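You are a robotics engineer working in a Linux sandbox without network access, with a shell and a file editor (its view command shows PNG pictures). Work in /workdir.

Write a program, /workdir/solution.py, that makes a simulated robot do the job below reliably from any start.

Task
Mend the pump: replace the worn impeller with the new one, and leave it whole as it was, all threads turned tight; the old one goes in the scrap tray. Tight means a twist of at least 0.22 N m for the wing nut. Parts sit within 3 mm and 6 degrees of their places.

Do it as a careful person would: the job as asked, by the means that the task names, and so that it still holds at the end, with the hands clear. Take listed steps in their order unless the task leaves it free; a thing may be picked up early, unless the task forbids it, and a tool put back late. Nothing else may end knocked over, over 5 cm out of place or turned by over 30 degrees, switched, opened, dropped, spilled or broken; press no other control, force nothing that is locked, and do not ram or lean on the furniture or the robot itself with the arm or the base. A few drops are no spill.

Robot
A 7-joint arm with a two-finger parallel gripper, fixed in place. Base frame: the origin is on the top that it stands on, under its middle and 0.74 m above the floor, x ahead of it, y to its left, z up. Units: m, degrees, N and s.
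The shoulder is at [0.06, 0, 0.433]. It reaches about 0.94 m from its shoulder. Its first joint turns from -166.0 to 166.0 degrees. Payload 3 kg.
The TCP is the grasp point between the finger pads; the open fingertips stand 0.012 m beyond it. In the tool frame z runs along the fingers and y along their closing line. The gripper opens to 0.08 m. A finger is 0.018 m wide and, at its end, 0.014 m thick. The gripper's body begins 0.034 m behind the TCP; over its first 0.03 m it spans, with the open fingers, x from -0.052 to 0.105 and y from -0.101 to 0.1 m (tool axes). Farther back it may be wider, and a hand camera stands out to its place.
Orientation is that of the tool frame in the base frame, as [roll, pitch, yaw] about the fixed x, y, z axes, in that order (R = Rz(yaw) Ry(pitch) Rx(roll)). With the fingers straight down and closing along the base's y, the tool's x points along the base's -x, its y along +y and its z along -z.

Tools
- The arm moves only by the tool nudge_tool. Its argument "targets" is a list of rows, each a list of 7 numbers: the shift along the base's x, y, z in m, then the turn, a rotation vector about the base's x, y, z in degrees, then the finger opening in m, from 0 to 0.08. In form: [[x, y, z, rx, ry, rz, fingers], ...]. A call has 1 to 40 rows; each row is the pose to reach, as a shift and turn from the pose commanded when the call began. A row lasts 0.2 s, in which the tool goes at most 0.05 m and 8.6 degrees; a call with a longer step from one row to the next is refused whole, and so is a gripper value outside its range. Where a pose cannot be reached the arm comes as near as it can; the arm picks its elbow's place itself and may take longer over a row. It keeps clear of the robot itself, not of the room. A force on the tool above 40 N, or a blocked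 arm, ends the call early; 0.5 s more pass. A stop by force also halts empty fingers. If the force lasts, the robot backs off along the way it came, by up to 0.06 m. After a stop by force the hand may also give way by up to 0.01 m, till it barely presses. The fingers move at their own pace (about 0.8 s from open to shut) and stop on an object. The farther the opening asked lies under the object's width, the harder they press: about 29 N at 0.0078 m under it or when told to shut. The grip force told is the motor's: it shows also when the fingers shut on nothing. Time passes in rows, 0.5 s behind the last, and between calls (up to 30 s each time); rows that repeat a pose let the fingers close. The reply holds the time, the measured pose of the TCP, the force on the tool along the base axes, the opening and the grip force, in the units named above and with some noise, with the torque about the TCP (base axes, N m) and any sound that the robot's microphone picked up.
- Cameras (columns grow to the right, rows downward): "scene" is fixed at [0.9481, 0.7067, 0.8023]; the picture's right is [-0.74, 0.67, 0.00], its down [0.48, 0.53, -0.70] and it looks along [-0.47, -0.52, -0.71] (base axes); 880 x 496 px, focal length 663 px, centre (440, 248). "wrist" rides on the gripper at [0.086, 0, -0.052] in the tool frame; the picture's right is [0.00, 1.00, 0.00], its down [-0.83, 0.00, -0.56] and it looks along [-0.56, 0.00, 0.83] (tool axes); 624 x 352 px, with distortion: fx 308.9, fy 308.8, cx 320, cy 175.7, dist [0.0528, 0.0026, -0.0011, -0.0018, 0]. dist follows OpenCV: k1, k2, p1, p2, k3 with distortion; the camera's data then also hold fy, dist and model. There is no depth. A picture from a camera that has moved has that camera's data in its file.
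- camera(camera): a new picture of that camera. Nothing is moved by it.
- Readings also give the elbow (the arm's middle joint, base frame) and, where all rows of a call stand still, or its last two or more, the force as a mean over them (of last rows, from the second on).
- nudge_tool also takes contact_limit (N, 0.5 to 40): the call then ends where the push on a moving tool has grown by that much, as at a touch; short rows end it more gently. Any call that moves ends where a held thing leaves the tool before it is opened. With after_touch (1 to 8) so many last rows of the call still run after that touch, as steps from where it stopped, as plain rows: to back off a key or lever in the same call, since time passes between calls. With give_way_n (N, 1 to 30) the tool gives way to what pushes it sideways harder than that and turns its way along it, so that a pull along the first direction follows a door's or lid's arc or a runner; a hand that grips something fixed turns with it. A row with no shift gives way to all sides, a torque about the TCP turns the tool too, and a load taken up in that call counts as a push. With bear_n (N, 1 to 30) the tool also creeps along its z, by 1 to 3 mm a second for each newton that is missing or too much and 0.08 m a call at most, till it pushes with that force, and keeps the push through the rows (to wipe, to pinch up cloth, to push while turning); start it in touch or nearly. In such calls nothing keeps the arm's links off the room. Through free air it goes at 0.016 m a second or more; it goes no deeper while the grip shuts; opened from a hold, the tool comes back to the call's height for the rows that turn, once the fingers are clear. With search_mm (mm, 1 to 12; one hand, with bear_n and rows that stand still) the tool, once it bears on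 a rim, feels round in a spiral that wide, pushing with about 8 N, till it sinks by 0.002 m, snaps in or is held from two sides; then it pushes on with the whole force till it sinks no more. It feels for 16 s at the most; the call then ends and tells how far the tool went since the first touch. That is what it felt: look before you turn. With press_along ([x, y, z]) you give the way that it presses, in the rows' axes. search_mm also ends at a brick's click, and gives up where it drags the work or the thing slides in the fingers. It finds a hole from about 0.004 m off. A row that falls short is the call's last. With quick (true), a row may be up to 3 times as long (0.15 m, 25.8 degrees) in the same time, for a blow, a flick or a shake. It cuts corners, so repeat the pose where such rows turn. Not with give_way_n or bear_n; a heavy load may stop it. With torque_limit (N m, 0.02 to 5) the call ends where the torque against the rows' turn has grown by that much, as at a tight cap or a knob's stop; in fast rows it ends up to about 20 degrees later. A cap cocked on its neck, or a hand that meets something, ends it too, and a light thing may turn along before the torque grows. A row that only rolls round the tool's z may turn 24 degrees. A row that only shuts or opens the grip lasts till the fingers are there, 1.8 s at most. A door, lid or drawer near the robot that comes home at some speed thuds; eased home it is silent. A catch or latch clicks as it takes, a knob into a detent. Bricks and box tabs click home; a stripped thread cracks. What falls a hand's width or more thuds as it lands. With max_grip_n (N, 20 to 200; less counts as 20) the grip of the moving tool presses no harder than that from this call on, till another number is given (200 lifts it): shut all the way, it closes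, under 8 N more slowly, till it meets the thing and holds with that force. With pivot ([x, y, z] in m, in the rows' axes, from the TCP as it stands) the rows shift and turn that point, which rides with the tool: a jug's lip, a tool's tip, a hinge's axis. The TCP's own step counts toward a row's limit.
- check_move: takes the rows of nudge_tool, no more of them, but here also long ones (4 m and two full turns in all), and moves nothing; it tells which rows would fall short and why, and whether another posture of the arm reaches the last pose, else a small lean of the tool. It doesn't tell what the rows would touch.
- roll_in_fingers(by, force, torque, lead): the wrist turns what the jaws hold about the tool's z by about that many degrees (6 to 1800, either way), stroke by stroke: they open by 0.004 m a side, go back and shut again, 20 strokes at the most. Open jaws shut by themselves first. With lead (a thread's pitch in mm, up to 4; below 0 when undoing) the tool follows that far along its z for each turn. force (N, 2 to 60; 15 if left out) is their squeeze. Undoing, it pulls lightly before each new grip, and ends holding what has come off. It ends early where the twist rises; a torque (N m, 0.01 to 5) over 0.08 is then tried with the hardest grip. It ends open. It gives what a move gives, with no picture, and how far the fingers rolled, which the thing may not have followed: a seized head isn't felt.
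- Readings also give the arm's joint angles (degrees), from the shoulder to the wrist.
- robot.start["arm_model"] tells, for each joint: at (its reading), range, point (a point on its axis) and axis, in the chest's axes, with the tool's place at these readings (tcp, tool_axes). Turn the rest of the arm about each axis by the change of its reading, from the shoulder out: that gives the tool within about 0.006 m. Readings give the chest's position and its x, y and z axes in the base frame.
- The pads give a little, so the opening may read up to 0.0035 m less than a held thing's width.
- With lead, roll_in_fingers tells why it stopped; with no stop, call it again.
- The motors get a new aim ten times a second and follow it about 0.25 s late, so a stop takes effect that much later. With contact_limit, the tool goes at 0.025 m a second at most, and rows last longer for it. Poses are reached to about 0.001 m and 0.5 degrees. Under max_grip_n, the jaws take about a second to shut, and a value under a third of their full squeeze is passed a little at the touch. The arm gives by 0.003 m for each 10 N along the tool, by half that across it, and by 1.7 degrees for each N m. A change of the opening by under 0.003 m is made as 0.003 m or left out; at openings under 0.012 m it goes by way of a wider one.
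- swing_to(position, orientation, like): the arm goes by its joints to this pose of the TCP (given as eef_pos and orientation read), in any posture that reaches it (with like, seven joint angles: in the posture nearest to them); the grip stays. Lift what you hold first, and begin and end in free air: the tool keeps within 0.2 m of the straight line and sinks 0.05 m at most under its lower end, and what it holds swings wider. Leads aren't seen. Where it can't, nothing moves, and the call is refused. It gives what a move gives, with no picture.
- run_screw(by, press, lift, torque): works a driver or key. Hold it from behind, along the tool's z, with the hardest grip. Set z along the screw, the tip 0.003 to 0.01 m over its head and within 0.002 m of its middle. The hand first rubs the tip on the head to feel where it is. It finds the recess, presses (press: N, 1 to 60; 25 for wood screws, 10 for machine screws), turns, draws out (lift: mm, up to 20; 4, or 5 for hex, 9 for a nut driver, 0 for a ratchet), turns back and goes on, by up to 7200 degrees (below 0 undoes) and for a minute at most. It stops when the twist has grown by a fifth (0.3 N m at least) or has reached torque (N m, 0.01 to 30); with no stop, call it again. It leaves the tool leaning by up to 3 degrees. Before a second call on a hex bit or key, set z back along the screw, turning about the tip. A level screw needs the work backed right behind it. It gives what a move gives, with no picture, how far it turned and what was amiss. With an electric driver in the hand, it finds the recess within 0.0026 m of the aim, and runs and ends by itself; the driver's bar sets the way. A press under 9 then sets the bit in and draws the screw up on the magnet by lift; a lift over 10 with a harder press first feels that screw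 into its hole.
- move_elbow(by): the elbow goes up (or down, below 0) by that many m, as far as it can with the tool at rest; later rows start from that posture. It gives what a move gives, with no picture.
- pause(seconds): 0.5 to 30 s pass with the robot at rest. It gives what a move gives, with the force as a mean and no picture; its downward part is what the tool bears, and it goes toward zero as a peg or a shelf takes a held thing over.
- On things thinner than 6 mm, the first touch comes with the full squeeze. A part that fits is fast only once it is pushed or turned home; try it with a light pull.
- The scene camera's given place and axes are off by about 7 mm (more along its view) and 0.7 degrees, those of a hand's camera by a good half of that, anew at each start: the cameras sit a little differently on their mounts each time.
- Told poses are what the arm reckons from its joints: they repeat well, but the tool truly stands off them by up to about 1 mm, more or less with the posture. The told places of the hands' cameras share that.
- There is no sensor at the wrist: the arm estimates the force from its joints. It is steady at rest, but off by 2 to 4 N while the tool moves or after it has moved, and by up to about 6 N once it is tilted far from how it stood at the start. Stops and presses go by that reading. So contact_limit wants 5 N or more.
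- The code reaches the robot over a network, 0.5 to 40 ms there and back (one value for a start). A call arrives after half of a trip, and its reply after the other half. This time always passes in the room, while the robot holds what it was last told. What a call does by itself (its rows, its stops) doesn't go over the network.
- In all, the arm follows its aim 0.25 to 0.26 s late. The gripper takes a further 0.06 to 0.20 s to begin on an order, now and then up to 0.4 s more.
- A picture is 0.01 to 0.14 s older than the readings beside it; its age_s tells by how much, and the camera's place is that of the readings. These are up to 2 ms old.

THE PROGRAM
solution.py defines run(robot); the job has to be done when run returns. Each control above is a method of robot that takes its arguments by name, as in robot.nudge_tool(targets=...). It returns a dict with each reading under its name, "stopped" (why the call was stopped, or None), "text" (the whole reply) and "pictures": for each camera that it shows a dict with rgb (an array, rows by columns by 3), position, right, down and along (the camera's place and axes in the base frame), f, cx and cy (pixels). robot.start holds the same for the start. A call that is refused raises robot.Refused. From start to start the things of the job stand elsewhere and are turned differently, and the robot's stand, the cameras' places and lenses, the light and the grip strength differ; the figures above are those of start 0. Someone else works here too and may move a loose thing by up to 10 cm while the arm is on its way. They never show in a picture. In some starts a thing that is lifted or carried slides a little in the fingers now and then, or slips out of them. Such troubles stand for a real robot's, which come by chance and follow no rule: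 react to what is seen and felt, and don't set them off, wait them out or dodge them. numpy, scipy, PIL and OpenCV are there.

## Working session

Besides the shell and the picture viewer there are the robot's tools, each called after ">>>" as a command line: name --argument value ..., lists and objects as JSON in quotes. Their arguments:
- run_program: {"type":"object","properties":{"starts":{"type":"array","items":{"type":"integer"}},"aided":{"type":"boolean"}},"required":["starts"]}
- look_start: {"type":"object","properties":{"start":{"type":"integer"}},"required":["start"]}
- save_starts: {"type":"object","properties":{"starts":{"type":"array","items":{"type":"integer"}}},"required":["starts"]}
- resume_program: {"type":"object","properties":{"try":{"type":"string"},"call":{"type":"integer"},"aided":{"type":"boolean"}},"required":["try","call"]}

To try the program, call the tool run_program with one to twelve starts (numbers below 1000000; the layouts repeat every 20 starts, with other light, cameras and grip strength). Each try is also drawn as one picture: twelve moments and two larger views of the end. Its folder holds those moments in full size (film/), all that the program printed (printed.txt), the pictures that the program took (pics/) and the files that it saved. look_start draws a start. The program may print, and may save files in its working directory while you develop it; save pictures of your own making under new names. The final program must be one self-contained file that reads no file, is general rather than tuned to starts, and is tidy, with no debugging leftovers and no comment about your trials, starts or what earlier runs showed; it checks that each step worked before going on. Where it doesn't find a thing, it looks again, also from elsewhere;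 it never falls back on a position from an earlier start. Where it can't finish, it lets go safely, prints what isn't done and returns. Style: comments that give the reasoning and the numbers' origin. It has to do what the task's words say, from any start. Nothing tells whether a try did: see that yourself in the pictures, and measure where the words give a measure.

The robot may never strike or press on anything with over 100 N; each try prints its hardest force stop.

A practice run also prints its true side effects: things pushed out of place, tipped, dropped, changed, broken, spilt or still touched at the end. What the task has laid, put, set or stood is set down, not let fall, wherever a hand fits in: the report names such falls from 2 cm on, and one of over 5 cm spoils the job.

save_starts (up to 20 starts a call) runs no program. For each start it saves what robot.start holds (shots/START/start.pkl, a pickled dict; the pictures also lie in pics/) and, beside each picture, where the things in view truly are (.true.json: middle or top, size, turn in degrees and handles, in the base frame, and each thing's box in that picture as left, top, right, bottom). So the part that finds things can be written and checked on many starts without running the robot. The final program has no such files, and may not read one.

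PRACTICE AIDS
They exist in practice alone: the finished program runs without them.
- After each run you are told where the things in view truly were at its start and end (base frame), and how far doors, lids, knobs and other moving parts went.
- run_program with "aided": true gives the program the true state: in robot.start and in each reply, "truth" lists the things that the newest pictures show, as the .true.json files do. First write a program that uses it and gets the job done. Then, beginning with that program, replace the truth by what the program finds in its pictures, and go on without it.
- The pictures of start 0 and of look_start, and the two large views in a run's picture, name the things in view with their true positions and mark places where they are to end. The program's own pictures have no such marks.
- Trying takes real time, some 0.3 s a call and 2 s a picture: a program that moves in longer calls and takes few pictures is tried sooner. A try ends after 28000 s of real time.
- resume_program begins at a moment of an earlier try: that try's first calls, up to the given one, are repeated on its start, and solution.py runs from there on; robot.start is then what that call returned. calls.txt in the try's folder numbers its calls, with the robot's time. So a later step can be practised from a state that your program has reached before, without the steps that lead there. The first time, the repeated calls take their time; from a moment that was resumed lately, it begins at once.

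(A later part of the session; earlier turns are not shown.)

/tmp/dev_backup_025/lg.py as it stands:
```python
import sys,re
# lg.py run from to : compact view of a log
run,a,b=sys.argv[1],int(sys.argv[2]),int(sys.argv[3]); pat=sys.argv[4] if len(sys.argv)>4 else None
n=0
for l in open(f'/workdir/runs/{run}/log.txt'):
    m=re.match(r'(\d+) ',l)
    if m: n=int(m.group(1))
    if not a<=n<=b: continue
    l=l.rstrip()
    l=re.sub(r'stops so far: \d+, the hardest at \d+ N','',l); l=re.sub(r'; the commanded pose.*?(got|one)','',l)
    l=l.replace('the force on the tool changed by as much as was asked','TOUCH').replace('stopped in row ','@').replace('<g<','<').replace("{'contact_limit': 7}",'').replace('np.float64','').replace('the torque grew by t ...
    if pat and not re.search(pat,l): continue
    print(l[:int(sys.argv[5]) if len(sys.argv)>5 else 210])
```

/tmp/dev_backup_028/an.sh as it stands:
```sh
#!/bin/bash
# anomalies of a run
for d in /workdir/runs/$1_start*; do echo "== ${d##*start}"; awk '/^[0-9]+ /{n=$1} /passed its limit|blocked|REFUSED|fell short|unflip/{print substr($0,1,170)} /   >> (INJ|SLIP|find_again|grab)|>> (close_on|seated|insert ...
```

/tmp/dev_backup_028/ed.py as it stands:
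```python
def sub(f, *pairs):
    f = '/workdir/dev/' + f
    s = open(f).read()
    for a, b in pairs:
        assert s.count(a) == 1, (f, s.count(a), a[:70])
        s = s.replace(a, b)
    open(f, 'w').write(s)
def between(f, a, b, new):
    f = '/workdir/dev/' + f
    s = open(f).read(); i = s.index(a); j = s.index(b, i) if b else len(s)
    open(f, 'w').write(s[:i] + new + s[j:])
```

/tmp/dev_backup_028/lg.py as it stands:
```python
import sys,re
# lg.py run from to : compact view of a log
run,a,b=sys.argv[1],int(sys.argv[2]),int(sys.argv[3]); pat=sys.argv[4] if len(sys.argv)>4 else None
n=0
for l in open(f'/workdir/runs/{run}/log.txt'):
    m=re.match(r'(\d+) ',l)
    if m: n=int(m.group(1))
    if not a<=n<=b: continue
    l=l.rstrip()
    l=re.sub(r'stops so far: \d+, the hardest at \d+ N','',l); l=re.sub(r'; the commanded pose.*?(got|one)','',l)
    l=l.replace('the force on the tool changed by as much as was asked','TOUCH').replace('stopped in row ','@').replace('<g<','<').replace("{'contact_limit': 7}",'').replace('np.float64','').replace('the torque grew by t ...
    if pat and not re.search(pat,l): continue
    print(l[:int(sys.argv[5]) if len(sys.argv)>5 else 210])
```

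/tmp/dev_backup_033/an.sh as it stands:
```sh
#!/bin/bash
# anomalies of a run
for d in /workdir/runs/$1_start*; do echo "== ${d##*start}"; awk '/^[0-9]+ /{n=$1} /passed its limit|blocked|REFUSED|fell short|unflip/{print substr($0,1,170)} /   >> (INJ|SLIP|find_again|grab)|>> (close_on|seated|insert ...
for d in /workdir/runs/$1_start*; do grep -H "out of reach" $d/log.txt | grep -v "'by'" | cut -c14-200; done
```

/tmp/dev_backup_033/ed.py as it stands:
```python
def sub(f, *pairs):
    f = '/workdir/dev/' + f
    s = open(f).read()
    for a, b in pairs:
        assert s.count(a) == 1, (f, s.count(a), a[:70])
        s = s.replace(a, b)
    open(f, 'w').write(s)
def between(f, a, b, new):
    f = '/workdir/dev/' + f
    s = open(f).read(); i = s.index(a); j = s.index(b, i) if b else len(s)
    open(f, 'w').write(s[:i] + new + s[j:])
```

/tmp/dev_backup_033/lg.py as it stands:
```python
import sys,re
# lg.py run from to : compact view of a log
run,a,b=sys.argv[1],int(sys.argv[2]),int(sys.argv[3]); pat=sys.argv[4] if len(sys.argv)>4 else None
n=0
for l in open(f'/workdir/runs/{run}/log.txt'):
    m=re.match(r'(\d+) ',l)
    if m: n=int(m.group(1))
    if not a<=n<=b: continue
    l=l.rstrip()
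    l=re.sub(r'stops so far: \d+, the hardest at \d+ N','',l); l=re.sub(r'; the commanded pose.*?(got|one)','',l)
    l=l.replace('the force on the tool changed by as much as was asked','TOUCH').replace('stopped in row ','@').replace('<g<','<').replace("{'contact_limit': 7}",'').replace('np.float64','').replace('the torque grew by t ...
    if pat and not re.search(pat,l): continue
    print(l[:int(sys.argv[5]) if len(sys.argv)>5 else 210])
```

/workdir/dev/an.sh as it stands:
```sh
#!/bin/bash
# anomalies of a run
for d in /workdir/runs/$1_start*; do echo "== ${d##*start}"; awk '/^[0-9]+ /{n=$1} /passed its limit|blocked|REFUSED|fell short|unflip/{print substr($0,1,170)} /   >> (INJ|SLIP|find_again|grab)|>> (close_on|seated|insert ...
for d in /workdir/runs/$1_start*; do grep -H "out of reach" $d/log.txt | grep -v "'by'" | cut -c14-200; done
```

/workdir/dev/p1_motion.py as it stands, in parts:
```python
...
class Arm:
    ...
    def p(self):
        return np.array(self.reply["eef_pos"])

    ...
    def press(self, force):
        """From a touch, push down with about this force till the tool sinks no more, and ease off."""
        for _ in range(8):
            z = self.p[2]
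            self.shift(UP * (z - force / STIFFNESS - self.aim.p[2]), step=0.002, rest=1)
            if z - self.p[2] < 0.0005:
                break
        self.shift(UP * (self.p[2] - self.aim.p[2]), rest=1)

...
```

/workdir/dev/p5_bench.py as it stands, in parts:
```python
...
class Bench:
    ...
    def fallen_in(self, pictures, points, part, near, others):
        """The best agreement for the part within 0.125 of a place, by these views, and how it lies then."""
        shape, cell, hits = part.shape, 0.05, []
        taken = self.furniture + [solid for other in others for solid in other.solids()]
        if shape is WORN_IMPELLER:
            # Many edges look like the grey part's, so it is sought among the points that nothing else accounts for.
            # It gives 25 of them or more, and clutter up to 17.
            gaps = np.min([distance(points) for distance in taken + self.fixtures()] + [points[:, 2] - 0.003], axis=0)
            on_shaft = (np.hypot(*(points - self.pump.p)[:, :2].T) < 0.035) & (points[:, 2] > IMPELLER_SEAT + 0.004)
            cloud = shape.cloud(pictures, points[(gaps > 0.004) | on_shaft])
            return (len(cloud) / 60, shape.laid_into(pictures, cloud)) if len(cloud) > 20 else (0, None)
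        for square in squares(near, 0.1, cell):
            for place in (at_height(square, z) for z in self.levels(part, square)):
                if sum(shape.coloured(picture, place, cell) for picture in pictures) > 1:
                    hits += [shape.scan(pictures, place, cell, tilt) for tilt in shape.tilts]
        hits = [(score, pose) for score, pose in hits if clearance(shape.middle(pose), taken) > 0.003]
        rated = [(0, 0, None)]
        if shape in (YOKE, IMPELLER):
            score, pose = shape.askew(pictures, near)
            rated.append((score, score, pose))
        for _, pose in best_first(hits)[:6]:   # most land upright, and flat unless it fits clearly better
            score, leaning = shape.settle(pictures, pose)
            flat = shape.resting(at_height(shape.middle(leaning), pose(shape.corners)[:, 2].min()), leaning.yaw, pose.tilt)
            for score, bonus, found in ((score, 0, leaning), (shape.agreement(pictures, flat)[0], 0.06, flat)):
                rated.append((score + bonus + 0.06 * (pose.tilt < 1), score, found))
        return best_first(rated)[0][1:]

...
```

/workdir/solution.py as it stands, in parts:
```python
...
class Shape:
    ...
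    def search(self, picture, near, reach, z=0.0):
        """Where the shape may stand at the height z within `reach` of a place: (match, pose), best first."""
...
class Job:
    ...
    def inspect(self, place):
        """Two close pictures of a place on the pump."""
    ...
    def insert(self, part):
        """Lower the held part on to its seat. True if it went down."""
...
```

>>> run_program --starts '[155,175,176,161,165,171,177,178,179,172,166,170]' --aided false

```text
start 155: the program ran to its end; ended at 1454 s after 946 calls; force stops 0; side effects: none; picture: runs/034_start155/film.png
truly, at the start (base frame, m): new impeller middle [0.064, -0.23, 0.01], turned 173.0 degrees; impeller cup middle [0.07, -0.48, 0.076], turned 90.0 degrees; clamp yoke middle [0.056, -0.48, 0.105], turned 90.0 degrees; wing nut middle [0.014, -0.48, 0.109], turned 90.0 degrees; wing nut middle [0.098, -0.528, 0.109], turned 90.0 degrees; wing nut middle [0.098, -0.431, 0.109], turned 90.0 degrees; pump scrap top [0.05, -0.81, 0.004], turned 90.0 degrees; pump leaflet middle [-0.174, -0.433, 0.133], turned 94.0 degrees; wire spool middle [-0.477, -0.418, 0.323], turned 145.0 degrees; wire spool middle [-0.477, -0.34, 0.323], turned 49.0 degrees; penetrating oil can middle [-0.49, -0.62, 0.381], turned -90.0 degrees
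truly, at the end (base frame, m): impeller cup middle [0.07, -0.481, 0.076], turned 90.0 degrees; clamp yoke middle [0.056, -0.48, 0.104], turned 90.0 degrees; wing nut middle [0.014, -0.48, 0.109], turned 159.0 degrees; wing nut middle [0.098, -0.528, 0.109], turned -132.0 degrees; wing nut middle [0.098, -0.431, 0.109], turned -154.0 degrees; worn impeller middle [0.049, -0.795, 0.014], turned -121.0 degrees; pump scrap top [0.05, -0.811, 0.004], turned 90.0 degrees; pump leaflet middle [-0.174, -0.433, 0.133], turned 94.0 degrees; scrap tray middle [0.05, -0.811, 0.015], turned 90.0 degrees
The pump is mended.

start 175: the program ran to its end; ended at 1605 s after 999 calls; force stops 0; side effects: none; picture: runs/034_start175/film.png
truly, at the start (base frame, m): new impeller middle [0.064, -0.23, 0.01], turned 173.0 degrees; impeller cup middle [0.07, -0.48, 0.076], turned 90.0 degrees; clamp yoke middle [0.056, -0.48, 0.105], turned 90.0 degrees; wing nut middle [0.014, -0.48, 0.109], turned 90.0 degrees; wing nut middle [0.098, -0.528, 0.109], turned 90.0 degrees; wing nut middle [0.098, -0.431, 0.109], turned 90.0 degrees; pump scrap top [0.05, -0.81, 0.004], turned 90.0 degrees; pump leaflet middle [-0.174, -0.433, 0.133], turned 94.0 degrees; wire spool middle [-0.477, -0.418, 0.323], turned 145.0 degrees; wire spool middle [-0.477, -0.34, 0.323], turned 49.0 degrees
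truly, at the end (base frame, m): impeller cup middle [0.07, -0.48, 0.076], turned 95.0 degrees; clamp yoke middle [0.056, -0.48, 0.104], turned 90.0 degrees; wing nut middle [0.014, -0.48, 0.109], turned -142.0 degrees; wing nut middle [0.098, -0.528, 0.109], turned -120.0 degrees; wing nut middle [0.098, -0.431, 0.109], turned -119.0 degrees; worn impeller middle [0.05, -0.796, 0.014], turned -121.0 degrees; pump scrap top [0.05, -0.81, 0.004], turned 90.0 degrees; pump leaflet middle [-0.174, -0.433, 0.133], turned 94.0 degrees; scrap tray middle [0.05, -0.81, 0.015], turned 90.0 degrees
The pump is mended.

start 176: the program ran to its end; ended at 1336 s after 887 calls; force stops 0; side effects: none; picture: runs/034_start176/film.png
truly, at the start (base frame, m): new impeller middle [0.484, -0.027, 0.01], turned -164.0 degrees; impeller cup middle [0.43, 0.12, 0.076], turned 180.0 degrees; clamp yoke middle [0.43, 0.106, 0.105], turned 180.0 degrees; wing nut middle [0.43, 0.064, 0.109], turned -180.0 degrees; wing nut middle [0.478, 0.148, 0.109], turned -180.0 degrees; wing nut middle [0.382, 0.148, 0.109], turned -180.0 degrees; pump scrap top [0.76, 0.1, 0.004], turned 180.0 degrees; wire spool middle [0.368, -0.427, 0.323], turned -125.0 degrees; penetrating oil can middle [0.57, -0.44, 0.381], turned 0.0 degrees; wire spool middle [0.29, -0.427, 0.323], turned 139.0 degrees; pump leaflet middle [0.442, -0.245, 0.133], turned -178.0 degrees; swaging press lever middle [0.52, -0.589, 0.446], turned to -0.0 degrees (shut 0.0, open 100.0)
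truly, at the end (base frame, m): impeller cup middle [0.431, 0.12, 0.076], turned 180.0 degrees; clamp yoke middle [0.43, 0.106, 0.104], turned 180.0 degrees; wing nut middle [0.43, 0.064, 0.109], turned -91.0 degrees; wing nut middle [0.478, 0.148, 0.109], turned -27.0 degrees; wing nut middle [0.382, 0.148, 0.109], turned -68.0 degrees; worn impeller middle [0.764, 0.099, 0.014], turned 98.0 degrees; pump scrap top [0.76, 0.1, 0.004], turned 180.0 degrees; pump leaflet middle [0.442, -0.245, 0.133], turned -178.0 degrees; scrap tray middle [0.76, 0.1, 0.015], turned 180.0 degrees
truly, parts that move: swaging press lever turns from 0 (shut) to 100 (open) degrees: -0 at the start, -0 to -0 on the way, -0 at the end
The pump is mended.

start 161: the program ran to its end; ended at 1371 s after 898 calls; force stops 0; side effects: none; picture: runs/034_start161/film.png
truly, at the start (base frame, m): new impeller middle [0.244, 0.119, 0.01], turned 36.0 degrees; impeller cup middle [0.48, 0.07, 0.076], turned 180.0 degrees; clamp yoke middle [0.48, 0.056, 0.105], turned 180.0 degrees; wing nut middle [0.48, 0.014, 0.109], turned 180.0 degrees; wing nut middle [0.529, 0.098, 0.109], turned 180.0 degrees; wing nut middle [0.432, 0.098, 0.109], turned 180.0 degrees; pump scrap top [0.81, 0.05, 0.004], turned 180.0 degrees; wire spool middle [0.418, -0.477, 0.323], turned -125.0 degrees; wire spool middle [0.34, -0.477, 0.323], turned 139.0 degrees; wire spool middle [0.259, -0.477, 0.323], turned 117.0 degrees; pump leaflet middle [0.61, -0.294, 0.133], turned 178.0 degrees; penetrating oil can middle [0.62, -0.49, 0.381], turned 0.0 degrees; lid middle [0.62, -0.49, 0.453], turned 0.0 degrees
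truly, at the end (base frame, m): impeller cup middle [0.481, 0.07, 0.076], turned -180.0 degrees; clamp yoke middle [0.48, 0.056, 0.104], turned 179.0 degrees; wing nut middle [0.48, 0.014, 0.109], turned -42.0 degrees; wing nut middle [0.529, 0.098, 0.109], turned -21.0 degrees; wing nut middle [0.432, 0.098, 0.109], turned 140.0 degrees; worn impeller middle [0.814, 0.048, 0.014], turned 154.0 degrees; pump scrap top [0.811, 0.05, 0.004], turned 180.0 degrees; pump leaflet middle [0.61, -0.294, 0.133], turned 178.0 degrees; scrap tray middle [0.811, 0.05, 0.015], turned 180.0 degrees
The pump is mended.

start 165: the program ran to its end; ended at 1426 s after 932 calls; force stops 0; side effects: none; picture: runs/034_start165/film.png
truly, at the start (base frame, m): new impeller middle [0.277, 0.025, 0.01], turned 138.0 degrees; impeller cup middle [0.48, 0.07, 0.076], turned 180.0 degrees; clamp yoke middle [0.48, 0.056, 0.105], turned 180.0 degrees; wing nut middle [0.48, 0.014, 0.109], turned 180.0 degrees; wing nut middle [0.529, 0.098, 0.109], turned 180.0 degrees; wing nut middle [0.432, 0.098, 0.109], turned 180.0 degrees; pump scrap top [0.81, 0.05, 0.004], turned 180.0 degrees
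truly, at the end (base frame, m): impeller cup middle [0.48, 0.07, 0.076], turned 180.0 degrees; clamp yoke middle [0.481, 0.056, 0.104], turned 180.0 degrees; wing nut middle [0.48, 0.014, 0.109], turned -99.0 degrees; wing nut middle [0.529, 0.098, 0.109], turned -76.0 degrees; wing nut middle [0.432, 0.098, 0.109], turned -85.0 degrees; worn impeller middle [0.814, 0.05, 0.014], turned 154.0 degrees; pump scrap top [0.811, 0.05, 0.004], turned 180.0 degrees; pump leaflet middle [0.587, -0.254, 0.133], turned -173.0 degrees; scrap tray middle [0.811, 0.05, 0.015], turned 180.0 degrees
The pump is mended.

start 171: the program ran to its end; ended at 1408 s after 924 calls; force stops 1, the hardest at 63 N; side effects: none; picture: runs/034_start171/film.png
truly, at the start (base frame, m): new impeller middle [0.194, 0.269, 0.01], turned -36.0 degrees; impeller cup middle [0.48, 0.17, 0.076], turned 180.0 degrees; clamp yoke middle [0.48, 0.156, 0.105], turned 180.0 degrees; wing nut middle [0.48, 0.114, 0.109], turned 180.0 degrees; wing nut middle [0.529, 0.198, 0.109], turned 180.0 degrees; wing nut middle [0.432, 0.198, 0.109], turned 180.0 degrees; pump scrap top [0.81, 0.15, 0.004], turned 180.0 degrees; pump leaflet middle [0.538, -0.073, 0.133], turned 177.0 degrees
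truly, at the end (base frame, m): impeller cup middle [0.48, 0.17, 0.076], turned 180.0 degrees; clamp yoke middle [0.481, 0.156, 0.104], turned 180.0 degrees; wing nut middle [0.48, 0.114, 0.109], turned 129.0 degrees; wing nut middle [0.529, 0.198, 0.109], turned -73.0 degrees; wing nut middle [0.432, 0.198, 0.109], turned -79.0 degrees; worn impeller middle [0.815, 0.151, 0.014], turned 101.0 degrees; pump scrap top [0.81, 0.15, 0.004], turned 180.0 degrees; pump leaflet middle [0.538, -0.073, 0.133], turned 177.0 degrees; scrap tray middle [0.81, 0.15, 0.015], turned 180.0 degrees
The pump is mended.

start 177: the program ran to its end; ended at 1371 s after 919 calls; force stops 0; side effects: none; picture: runs/034_start177/film.png
truly, at the start (base frame, m): new impeller middle [0.356, 0.092, 0.01], turned -113.0 degrees; impeller cup middle [0.361, 0.318, 0.076], turned -135.0 degrees; clamp yoke middle [0.371, 0.308, 0.105], turned -135.0 degrees; wing nut middle [0.4, 0.279, 0.109], turned -135.0 degrees; wing nut middle [0.375, 0.372, 0.109], turned -135.0 degrees; wing nut middle [0.306, 0.304, 0.109], turned -135.0 degrees; pump scrap top [0.608, 0.538, 0.004], turned -135.0 degrees
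truly, at the end (base frame, m): impeller cup middle [0.361, 0.318, 0.076], turned -135.0 degrees; clamp yoke middle [0.371, 0.308, 0.104], turned -135.0 degrees; wing nut middle [0.4, 0.279, 0.109], turned -62.0 degrees; wing nut middle [0.375, 0.372, 0.109], turned -1.0 degrees; wing nut middle [0.306, 0.304, 0.109], turned -49.0 degrees; worn impeller middle [0.611, 0.539, 0.014], turned -166.0 degrees; pump scrap top [0.608, 0.538, 0.004], turned -135.0 degrees; pump leaflet middle [0.669, 0.167, 0.133], turned -140.0 degrees; scrap tray middle [0.608, 0.538, 0.015], turned -135.0 degrees
The pump is mended.

start 178: the program ran to its end; ended at 1380 s after 916 calls; force stops 0; side effects: none; picture: runs/034_start178/film.png
truly, at the start (base frame, m): new impeller middle [0.235, 0.107, 0.01], turned 137.0 degrees; impeller cup middle [0.43, 0.17, 0.076], turned 180.0 degrees; clamp yoke middle [0.43, 0.156, 0.105], turned 180.0 degrees; wing nut middle [0.43, 0.114, 0.109], turned 180.0 degrees; wing nut middle [0.479, 0.198, 0.109], turned 180.0 degrees; wing nut middle [0.382, 0.198, 0.109], turned 180.0 degrees; pump scrap top [0.76, 0.15, 0.004], turned 180.0 degrees
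truly, at the end (base frame, m): impeller cup middle [0.431, 0.17, 0.076], turned 180.0 degrees; clamp yoke middle [0.431, 0.155, 0.104], turned 180.0 degrees; wing nut middle [0.43, 0.114, 0.109], turned -87.0 degrees; wing nut middle [0.479, 0.198, 0.109], turned -21.0 degrees; wing nut middle [0.382, 0.198, 0.109], turned -75.0 degrees; worn impeller middle [0.764, 0.149, 0.014], turned 102.0 degrees; pump scrap top [0.761, 0.15, 0.004], turned 180.0 degrees; pump leaflet middle [0.558, -0.14, 0.133], turned 161.0 degrees; scrap tray middle [0.761, 0.15, 0.015], turned 180.0 degrees
The pump is mended.

start 179: the program ran to its end; ended at 1389 s after 924 calls; force stops 0; side effects: none; picture: runs/034_start179/film.png
truly, at the start (base frame, m): new impeller middle [0.237, 0.187, 0.01], turned -95.0 degrees; impeller cup middle [0.43, 0.07, 0.076], turned 180.0 degrees; clamp yoke middle [0.43, 0.056, 0.105], turned 180.0 degrees; wing nut middle [0.43, 0.014, 0.109], turned 180.0 degrees; wing nut middle [0.479, 0.098, 0.109], turned 180.0 degrees; wing nut middle [0.382, 0.098, 0.109], turned 180.0 degrees; pump scrap top [0.76, 0.05, 0.004], turned 180.0 degrees; pump leaflet middle [0.401, -0.21, 0.133], turned -171.0 degrees; wire spool middle [0.368, -0.477, 0.323], turned -125.0 degrees; penetrating oil can middle [0.57, -0.49, 0.381], turned 0.0 degrees
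truly, at the end (base frame, m): impeller cup middle [0.43, 0.07, 0.076], turned -180.0 degrees; clamp yoke middle [0.431, 0.055, 0.104], turned 180.0 degrees; wing nut middle [0.43, 0.014, 0.109], turned -100.0 degrees; wing nut middle [0.479, 0.098, 0.109], turned -81.0 degrees; wing nut middle [0.382, 0.098, 0.109], turned -90.0 degrees; worn impeller middle [0.764, 0.05, 0.014], turned 154.0 degrees; pump scrap top [0.76, 0.05, 0.004], turned 180.0 degrees; pump leaflet middle [0.401, -0.21, 0.133], turned -171.0 degrees; scrap tray middle [0.76, 0.05, 0.015], turned 180.0 degrees
The pump is mended.

start 172: the program ran to its end; ended at 1339 s after 906 calls; force stops 0; side effects: none; picture: runs/034_start172/film.png
truly, at the start (base frame, m): new impeller middle [0.265, -0.348, 0.01], turned -117.0 degrees; impeller cup middle [0.389, -0.29, 0.076], turned 135.0 degrees; clamp yoke middle [0.379, -0.3, 0.105], turned 135.0 degrees; wing nut middle [0.349, -0.33, 0.109], turned 135.0 degrees; wing nut middle [0.443, -0.304, 0.109], turned 135.0 degrees; wing nut middle [0.374, -0.236, 0.109], turned 135.0 degrees; pump scrap top [0.608, -0.537, 0.004], turned 135.0 degrees
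truly, at the end (base frame, m): impeller cup middle [0.389, -0.29, 0.076], turned 135.0 degrees; clamp yoke middle [0.379, -0.301, 0.104], turned 135.0 degrees; wing nut middle [0.349, -0.33, 0.109], turned -144.0 degrees; wing nut middle [0.443, -0.304, 0.109], turned -116.0 degrees; wing nut middle [0.374, -0.236, 0.109], turned -129.0 degrees; worn impeller middle [0.61, -0.541, 0.014], turned 105.0 degrees; pump scrap top [0.608, -0.537, 0.004], turned 135.0 degrees; pump leaflet middle [0.264, -0.568, 0.133], turned 131.0 degrees; scrap tray middle [0.608, -0.537, 0.015], turned 135.0 degrees
The pump is mended.

start 166: the program ran to its end; ended at 1339 s after 897 calls; force stops 0; side effects: none; picture: runs/034_start166/film.png
truly, at the start (base frame, m): new impeller middle [0.34, 0.243, 0.01], turned 87.0 degrees; impeller cup middle [0.29, 0.389, 0.076], turned -135.0 degrees; clamp yoke middle [0.3, 0.379, 0.105], turned -135.0 degrees; wing nut middle [0.329, 0.349, 0.109], turned -135.0 degrees; wing nut middle [0.304, 0.443, 0.109], turned -135.0 degrees; wing nut middle [0.236, 0.374, 0.109], turned -135.0 degrees; pump scrap top [0.537, 0.608, 0.004], turned -135.0 degrees; pump leaflet middle [0.534, 0.176, 0.133], turned -125.0 degrees; scrap tray middle [0.537, 0.608, 0.015], turned -135.0 degrees; penetrating oil can middle [0.785, 0.092, 0.381], turned 45.0 degrees; wire spool middle [0.633, -0.042, 0.323], turned -80.0 degrees
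truly, at the end (base frame, m): impeller cup middle [0.29, 0.389, 0.076], turned -135.0 degrees; clamp yoke middle [0.3, 0.379, 0.104], turned -136.0 degrees; wing nut middle [0.329, 0.349, 0.109], turned 8.0 degrees; wing nut middle [0.304, 0.443, 0.109], turned -24.0 degrees; wing nut middle [0.236, 0.374, 0.109], turned -36.0 degrees; worn impeller middle [0.526, 0.598, 0.014], turned -158.0 degrees; pump scrap top [0.538, 0.609, 0.004], turned -135.0 degrees; pump leaflet middle [0.534, 0.176, 0.133], turned -125.0 degrees; scrap tray middle [0.538, 0.609, 0.015], turned -135.0 degrees
The pump is mended.

start 170: the program ran to its end; ended at 1363 s after 897 calls; force stops 0; side effects: none; picture: runs/034_start170/film.png
truly, at the start (base frame, m): new impeller middle [0.447, 0.304, 0.01], turned 4.0 degrees; impeller cup middle [0.48, 0.17, 0.076], turned 180.0 degrees; clamp yoke middle [0.48, 0.156, 0.105], turned 180.0 degrees; wing nut middle [0.48, 0.114, 0.109], turned 180.0 degrees; wing nut middle [0.529, 0.198, 0.109], turned 180.0 degrees; wing nut middle [0.432, 0.198, 0.109], turned 180.0 degrees; pump scrap top [0.81, 0.15, 0.004], turned 180.0 degrees
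truly, at the end (base frame, m): impeller cup middle [0.481, 0.17, 0.076], turned -176.0 degrees; clamp yoke middle [0.48, 0.155, 0.104], turned 180.0 degrees; wing nut middle [0.48, 0.114, 0.109], turned -78.0 degrees; wing nut middle [0.529, 0.198, 0.109], turned -61.0 degrees; wing nut middle [0.432, 0.198, 0.109], turned -18.0 degrees; worn impeller middle [0.809, 0.151, 0.014], turned 102.0 degrees; pump scrap top [0.811, 0.15, 0.004], turned 180.0 degrees; pump leaflet middle [0.507, -0.125, 0.133], turned -169.0 degrees; scrap tray middle [0.811, 0.15, 0.015], turned 180.0 degrees
The pump is mended.
```

```bash
cd /workdir; dev/an.sh 034 30; echo; for d in runs/034_start*; do echo -n "${d##*start}: "; grep '>> run_down' $d/log.txt | sed 's/.*nut., //; s/np.float64//g' | tr '\n' ' '; echo; done; grep -i "crack\|thud" runs/034_*/log.txt | cut -c1-200; n=$(grep "passed its limit" runs/034_start171/log.txt | cut -d' ' -f1); python dev/lg.py 034_start171 $((n-8)) $((n+8)) . 260
```

```text
== 155
== 161
== 165
== 166
== 170
460 watch ('cup', False, '[634.3, 141.4, 0.0] y-22.0', 2)
== 171
444 710s press<insert<fit [480.5, 169.8, 85.7] y-29.5 l0 F [1, -2, 3] T -0.07 w44.7 j [138, 45, 13, 17]  stops so far: 1, the hardest at 63 N stopped in row 4: the force 
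== 172
== 175
536 watch ('first', False, '[59.2, -678.1, -0.0] y-23.0', 2)
547 SLIPPED
565 find_again ('first', '[53.7, -696.2, 11.0] y3.9', 122, False)
570 grab ('first', 0)
598 find_again ('first', '[166.6, -648.4, 11.0] y-78.2', 122, False)
603 grab ('first', 52)
630 find_again ('first', '[187.0, -418.1, 0.0] y53.0', 0, True)
== 176
== 177
== 178
410 watch ('new', False, '[198.5, 143.6, 0.0] y23.5', 1)
== 179

155: 6.092, 0.56, 0.015) 6.162, 0.69, 0.0152) 6.137, 0.61, 0.0152) 
161: 6.055, 0.63, 0.0147) 6.119, 0.73, 0.0147) 6.086, 0.66, 0.0147) 
165: 6.084, 0.56, 0.0154) 6.116, 0.56, 0.015) 6.122, 0.57, 0.015) 
166: 6.076, 0.56, 0.015) 6.121, 0.65, 0.0152) 6.086, 0.57, 0.0147) 
170: 6.07, 0.58, 0.0147) 6.091, 0.58, 0.015) 6.095, 0.7, 0.015) 
171: 6.106, 0.59, 0.0147) 6.139, 0.66, 0.0147) 6.151, 0.57, 0.0147) 
172: 6.052, 0.56, 0.0148) 6.093, 0.56, 0.0148) 6.101, 0.62, 0.0148) 
175: 6.056, 0.71, 0.0149) 6.051, 0.63, 0.0149) 6.088, 0.63, 0.0149) 
176: 6.095, 0.57, 0.0151) 6.097, 0.57, 0.0148) 6.119, 0.58, 0.0151) 
177: 6.106, 0.59, 0.015) 6.113, 0.59, 0.0148) 6.118, 0.64, 0.0148) 
178: 6.095, 0.62, 0.0154) 6.137, 0.57, 0.0151) 6.132, 0.67, 0.0151) 
179: 6.101, 0.58, 0.0148) 6.134, 0.6, 0.0148) 6.121, 0.63, 0.0148) 
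436 693s jaws<close_on<take<pick_up [666.0, 224.7, 17.0] y65.6 l0 F [-1, -1, 1] T -0.06 w44.7 j [94, 14, 27, -54]
   >> close_on ('new impeller', True, '[665.9, 224.5, 0.0] y95.3', [0.2, -0.0, 17.0])
437 695s rise<travel<go<insert [665.8, 224.0, 160.0] y65.6 l0 F [1, 1, -1] T 0.0 w44.7 j [104, 12, 37, -53]
438 698s travel<go<insert<fit [480.2, 170.0, 160.4] y-29.7 l0 F [-1, 0, 0] T -0.24 w44.7 j [143, 31, 20, 29]
439 699s travel<go<insert<fit [480.3, 170.3, 118.2] y-29.6 l0 F [0, -1, 2] T -0.12 w44.7 j [140, 40, 16, 21]
440 704s feel_to<lower<insert<fit [480.4, 170.0, 99.8] y-29.5 l0 F [0, -1, 3] T -0.15 w44.7 j [139, 43, 14, 19]  @23: TOUCH
441 707s feel_to<lower<insert<fit [480.5, 169.9, 93.6] y-29.6 l0 F [1, -1, 1] T -0.02 w44.7 j [138, 44, 14, 18]  @10: TOUCH
442 708s feel_to<lower<insert<fit [480.5, 169.9, 93.6] y-29.6 l0 F [1, -1, 1] T -0.01 w44.7 j [139, 44, 14, 18]  @3: TOUCH
443 709s press<insert<fit [480.4, 169.9, 87.5] y-29.5 l0 F [0, -1, 6] T -0.04 w44.7 j [138, 45, 13, 18]
444 710s press<insert<fit [480.5, 169.8, 85.7] y-29.5 l0 F [1, -2, 3] T -0.07 w44.7 j [138, 45, 13, 17]   @4: the force on the tool passed its limit at 63 N (the readings are from after the stop)
445 712s press<insert<fit [480.8, 169.9, 85.6] y-29.6 l0 F [-5, -3, 23] T 0.02 w44.7 j [138, 45, 13, 17]  
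446 713s press<insert<fit [480.8, 169.8, 85.6] y-29.6 l0 F [0, -1, 3] T -0.01 w44.7 j [138, 45, 13, 17]  
447 714s press<insert<fit [480.9, 169.8, 85.5] y-29.6 l0 F [-6, -4, 20] T -0.13 w44.7 j [138, 45, 13, 17]  
448 715s press<insert<fit [480.7, 169.8, 85.5] y-29.6 l0 F [0, -1, 1] T -0.17 w44.7 j [138, 45, 13, 18]  
   >> insert ('new impeller', True)
449 716s jaws<let_go<fit [480.8, 169.8, 85.5] y-29.6 l0 F [1, -1, 1] T -0.13 w59.7 j [138, 45, 13, 18]  
450 717s rise<let_go<fit [479.9, 170.1, 134.8] y-29.5 l0 F [-1, -1, 2] T -0.11 w59.7 j [142, 37, 18, 24]  
451 718s jaws<inspect<seated<fit [480.6, 169.3, 134.8] y-29.5 l0 F [-1, -1, 1] T -0.1 w79.8 j [142, 37, 18, 24]  
452 719s rise<travel<go<inspect [480.4, 170.2, 160.4] y-29.5 l0 F [0, -1, 1] T -0.26 w79.8 j [143, 31, 20, 28]  
```

```bash
cd /workdir && cp -r dev /tmp/dev_backup_034 && python - <<'E'
exec(open('/workdir/dev/ed.py').read())
sub('p1_motion.py',
('''step=0.002, rest=1)
            if z - self.p[2] < 0.0005:''','''step=0.0007, rest=1)
            if z - self.p[2] < 0.0005:'''),
('''"""From a touch, push down with about this force till the tool sinks no more, and ease off."""''',
 '''"""From a touch, push down slowly with about this force till the tool sinks no more, and ease off."""'''))
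sub('p5_bench.py',
('''            # It gives 25 of them or more, and clutter up to 17.
''','''            # Its vanes' corners make a cluster of over 20 such points; stray ones lie too thinly for that.
'''))
E
cat dev/p[1-9]_*.py > solution.py; wc -l solution.py; python -m pyflakes solution.py; python - <<'E'
import ast,re,collections
src=open('/workdir/solution.py').read(); t=ast.parse(src)
defs=[n.name for n in ast.walk(t) if isinstance(n,(ast.FunctionDef,ast.ClassDef))]
consts=[x.id for n in t.body if isinstance(n,ast.Assign) for tg in n.targets for x in ast.walk(tg) if isinstance(x,ast.Name)]
imports=[a.asname or a.name for n in t.body if isinstance(n,(ast.Import,ast.ImportFrom)) for a in n.names]
print('unused:',[d for d in set(defs+consts+imports) if not d.startswith('__') and len(re.findall(r'\b'+d+r'\b',src))<2])
print('longest line',max(map(len,src.split('\n'))))
print([l.strip() for l in src.split('\n') if re.search(r'open\(|pickle|truth|print\(|import os|swing_to',l)])
E
grep -n -i -E "#.*(trial|start [0-9]|earlier run|practice|debug|todo)" solution.py; sed -n '/^class Hands/,/def righting_lean/p' solution.py
```

```text
1867 solution.py
unused: []
longest line 129
['print("The pump is mended.")', 'print(f"Stopped: {trouble}. Not done: {\'; \'.join(name for name, _ in steps)}.")', 'print(f"The hand could not be taken clear: {trouble}.")']
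class Hands:
    """Takes parts from the bench and sets them down on it."""

    def __init__(self, arm, bench):
        self.arm, self.bench = arm, bench
        self.reaches = arm.kinematics.reaches
        self.failed = []   # hand poses that have not worked for the part that is being taken

    def close_on(self, part, exact=True):
        """Shut the jaws. True if they hold the part by its flats or, where that isn't asked, at all."""
        arm = self.arm
        if part.may_wedge:   # the vanes' tips are felt for first, and squeezed fully only if they stand true
            arm.jaws(part.width - 0.005)
        if not part.may_wedge or (part.pose.tilt < 8 and self.holds_true(part)):
            arm.jaws(0.0)
        part.in_hand = arm.pose.inverse() @ part.pose
        part.in_hand.p[1] -= part.shape.middle(part.in_hand)[1]   # they draw it to their middle
        return self.holds_true(part) if exact else arm.width > arm.opening + 0.0025

    def holds_true(self, part):
        return abs(self.arm.width - part.width) < 0.0025

    def let_go(self, part):
        """Open the jaws, note where the part stands, and draw the fingers off it."""
        part.pose, part.in_hand = self.arm.pose @ part.in_hand, None
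        self.arm.jaws(part.opening)
        self.arm.rise(self.arm.p[2] + HOVER)

    def untried(self, pose):
        return not any(np.linalg.norm(pose.p - q.p) < 0.005 and np.abs(pose.R - q.R).max() < 0.15 for q in self.failed)

    def true_grip(self, part, obstacles):
        """The upright grip on the part's flats that has room, or None. Among equals it is one that leaves the
        wrist free and can seat the part the way round that it was, and then the nearest to the wrist's present turn."""
        def rating(gap, grip):
            free = 2 * wrist_is_free(grip) + wrist_is_free(part.seat @ part.pose.inverse() @ grip)
            return min(gap, 0.015) + 0.002 * free - 1e-6 * abs(wrist_turn(grip) - wrist_turn(self.arm.pose))

        grips = [part.grip(part.pose.yaw + yaw) for yaw in part.yaws]
        gaps = [(room(q, part.opening, obstacles, part.width), q) for q in grips if self.untried(q)]
        return next((q for gap, q in sorted(gaps, key=lambda hit: -rating(*hit)) if gap > 0.004 and self.reaches(q)), None)

    def any_grip(self, part, obstacles):
        """For a part in a corner or out of the upright hand's reach: the roomiest grip at another yaw, leaning,
        or with the wide open jaws off centre. Returns it with its opening."""
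        rated, aside = [], 0.036 - max(part.width / 2, min(part.shape.radius, 0.023))
        jaws = ((min(part.opening + 0.01, 0.08), 0, 0.0), (part.opening - 0.004, 0, 0.003),   # opening, offset, drawback
                (0.08, aside, 0.003 + 0.3 * aside), (0.08, -aside, 0.003 + 0.3 * aside))
        for yaw in part.pose.yaw + np.arange(0, 360, 10):
            askew = min(abs(wrap(yaw - part.pose.yaw - true)) for true in part.yaws)
            if part.has_vanes and askew > 11:   # further round, its tips slide off the pads
                continue
            for lean, (opening, side, drawback) in product((0, 12, -12, 24, -24, 36, 46), jaws):
                # As high as still gives the pads half of the part's side.
                grip = part.grip(yaw, lean).moved(side * heading(yaw + 90) + UP * min(0.2 * part.width, 0.006))
                if self.untried(grip):
                    gap = min(room(grip, opening, obstacles, part.width), 0.012) - 0.002 * (not wrist_is_free(grip))
                    rated.append((gap - 5e-5 * abs(lean) - 2e-4 * askew - drawback, grip, opening))
        for rating, grip, opening in best_first(rated):
            if rating > -0.015 and self.reaches(grip) and self.reaches(grip.moved(UP * HOVER)):
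                return grip, opening
        raise Trouble(f"the hand has no room to take the {part.name}")

    def approach(self, pose, low):
        """To a pose over a part. If the arm falls short, neither that nor the grip under it is tried again."""
        try:
            self.bench.go(pose, low)
        except FellShort:
            self.failed += [pose, pose.moved(-UP * HOVER)]
            return False
        return True

    def viewpoints(self, grip, obstacles):
        """Hand poses to see a part from: one turned as far round as can be, so that the two views' errors cancel,
        and the one over the grip. Those that have not shown it are left out."""
        turned = (hand(grip.p + UP * height, hand_yaw(grip) + turn)
                  for turn in (180, 150, -150, 120, -120, 90, -90) for height in (HOVER, 0.09, 0.14))
        counter = next((q for q in turned if self.untried(q) and room(q, 0.08, obstacles) > 0.012 and self.reaches(q)), None)
        return [q for q in (counter, grip.moved(UP * HOVER)) if q and self.untried(q)]

    def watch(self, part, poses):
        """Pictures from these poses, if all show the part where it was. Otherwise it is looked for, and none."""
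        bench, pictures = self.bench, []
        self.arm.jaws(0.08)   # the fingers stand out of the picture's way
        for pose in poses:
            before = part.pose
            if not self.approach(pose, pose.p[2]):
                return []
            pictures.append(bench.picture())
            bench.recheck(pictures[-1])
            if not bench.sighted(part, pictures[-1], before.p, 0.12):
                self.failed.append(pose)
                bench.locate(part, before.p)
                return []
            if flat_distance(before.p, part.pose.p) > 0.006 or abs(wrap(before.yaw - part.pose.yaw)) > 8:
                return []
        return pictures

    def take(self, part):
        """Lift a part from the bench, held true. One that can't be held so is first moved to a free place."""
        arm, bench, self.failed = self.arm, self.bench, []
        for _ in range(10):
            obstacles = bench.obstacles(without=part)
            grip, opening = self.true_grip(part, obstacles), part.opening
            exact = grip is not None
            if not exact:
                grip, opening = self.any_grip(part, obstacles)
            on_part, poses = part.pose.inverse() @ grip, self.viewpoints(grip, obstacles)
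            if not poses:
                self.failed.append(grip)
            pictures = self.watch(part, poses if exact else poses[-1:])
            if not pictures:
                continue
            pose, _ = part.shape.fit(pictures, part.pose, (0.02, 0.02, 0.002 * (len(pictures) > 1), 0, 0, 30))
            part.pose = Pose(at_height(pose.p, part.pose.p[2]), pose.R)
            grip = part.pose @ on_part
            over = grip.moved(UP * HOVER)
            if arm.miss(over) > 0.009 and not self.approach(over, over.p[2]):
                continue
            arm.jaws(opening)
            if arm.feel_to(grip) or arm.miss(grip) < 0.003:
                if self.close_on(part, exact) and 0.8 * part.width < arm.width < 2.1 * part.shape.radius:
                    bench.lying.remove(part)
                    arm.carrying = True
                    if exact:
                        return
                    self.park(part)
                    self.failed = []
                    continue
                part.in_hand = None
                arm.jaws(opening)
            self.failed.append(grip)
            arm.rise(over.p[2])
        raise Lost(f"the {part.name} does not lie as it seems to")

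    @staticmethod
    def righting_lean(part, grip):
python3.13: No module named pyflakes
```

```bash
cd /workdir && cat > dev/lint.py <<'E'
import ast,builtins,dis,inspect,sys,types,re
sys.path.insert(0,'/workdir'); sys.dont_write_bytecode=True
import solution as S, numpy as np, cv2
src=open('/workdir/solution.py').read(); tree=ast.parse(src)
def codes(c):
    yield c
    for k in c.co_consts:
        if isinstance(k,types.CodeType): yield from codes(k)
for c in codes(compile(src,'s','exec')):
    ins=list(dis.get_instructions(c))
    for i in ins:
        if i.opname=='LOAD_GLOBAL' and not hasattr(S,i.argval) and not hasattr(builtins,i.argval): print('undefined',i.argval,c.co_name)
    loaded={v for i in ins if i.opname.startswith('LOAD') or i.opname=='STORE_FAST_LOAD_FAST' for v in (i.argval if isinstance(i.argval,tuple) else [i.argval]) if isinstance(v,str)}
    for v in c.co_varnames:
        if v not in loaded and v not in c.co_cellvars and v not in('_','self') and not v.startswith('.'): print('unused local',v,'in',c.co_name)
classes={n:c for n,c in vars(S).items() if inspect.isclass(c) and c.__module__=='solution'}
stored={n.attr for n in ast.walk(tree) if isinstance(n,ast.Attribute) and isinstance(n.ctx,ast.Store)}
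known=stored|{a for c in classes.values() for a in dir(c)}
for o in (np,np.ndarray,np.linalg,np.random,np.random.Generator,cv2,S.Rot,list,dict,str): known|=set(dir(o))
print('attributes not found:',sorted({n.attr for n in ast.walk(tree) if isinstance(n,ast.Attribute)}-known))
own={'arm':S.Arm,'bench':S.Bench,'hands':S.Hands,'kinematics':S.Kinematics,'shape':S.GreyShape,'part':S.Part,'nut':S.Part,'picture':S.Picture}
def check(node,cls):
    for n in ast.walk(node):
        if not isinstance(n,ast.Call) or any(isinstance(a,ast.Starred) for a in n.args): continue
        f,bound=None,0
        if isinstance(n.func,ast.Name) and getattr(getattr(S,n.func.id,None),'__module__','')=='solution' and not issubclass(getattr(S,n.func.id) if inspect.isclass(getattr(S,n.func.id)) else object,Exception): f=getattr(S,n.func.id)
        elif isinstance(n.func,ast.Attribute):
            v=n.func.value; name=v.id if isinstance(v,ast.Name) else v.attr if isinstance(v,ast.Attribute) else None
            c=cls if name=='self' else own.get(name)
            if c:
                raw=inspect.getattr_static(c,n.func.attr,None)
                if raw is None and n.func.attr not in stored: print('no method',c.__name__,n.func.attr,n.lineno)
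                if inspect.isfunction(raw): f,bound=raw,1
                elif isinstance(raw,staticmethod): f=raw.__func__
        if f and (inspect.isfunction(f) or inspect.isclass(f)):
            try: inspect.signature(f).bind(*[0]*(bound+len(n.args)),**{k.arg:0 for k in n.keywords if k.arg})
            except TypeError as e: print('bad call',n.lineno,ast.unparse(n)[:70],e)
for n in tree.body: check(n,classes.get(getattr(n,'name',None)))
print('checked')
E
python dev/lint.py
```

```text
attributes not found: ['Refused', 'fun', 'move_elbow', 'nudge_tool', 'start', 'x']
checked
```

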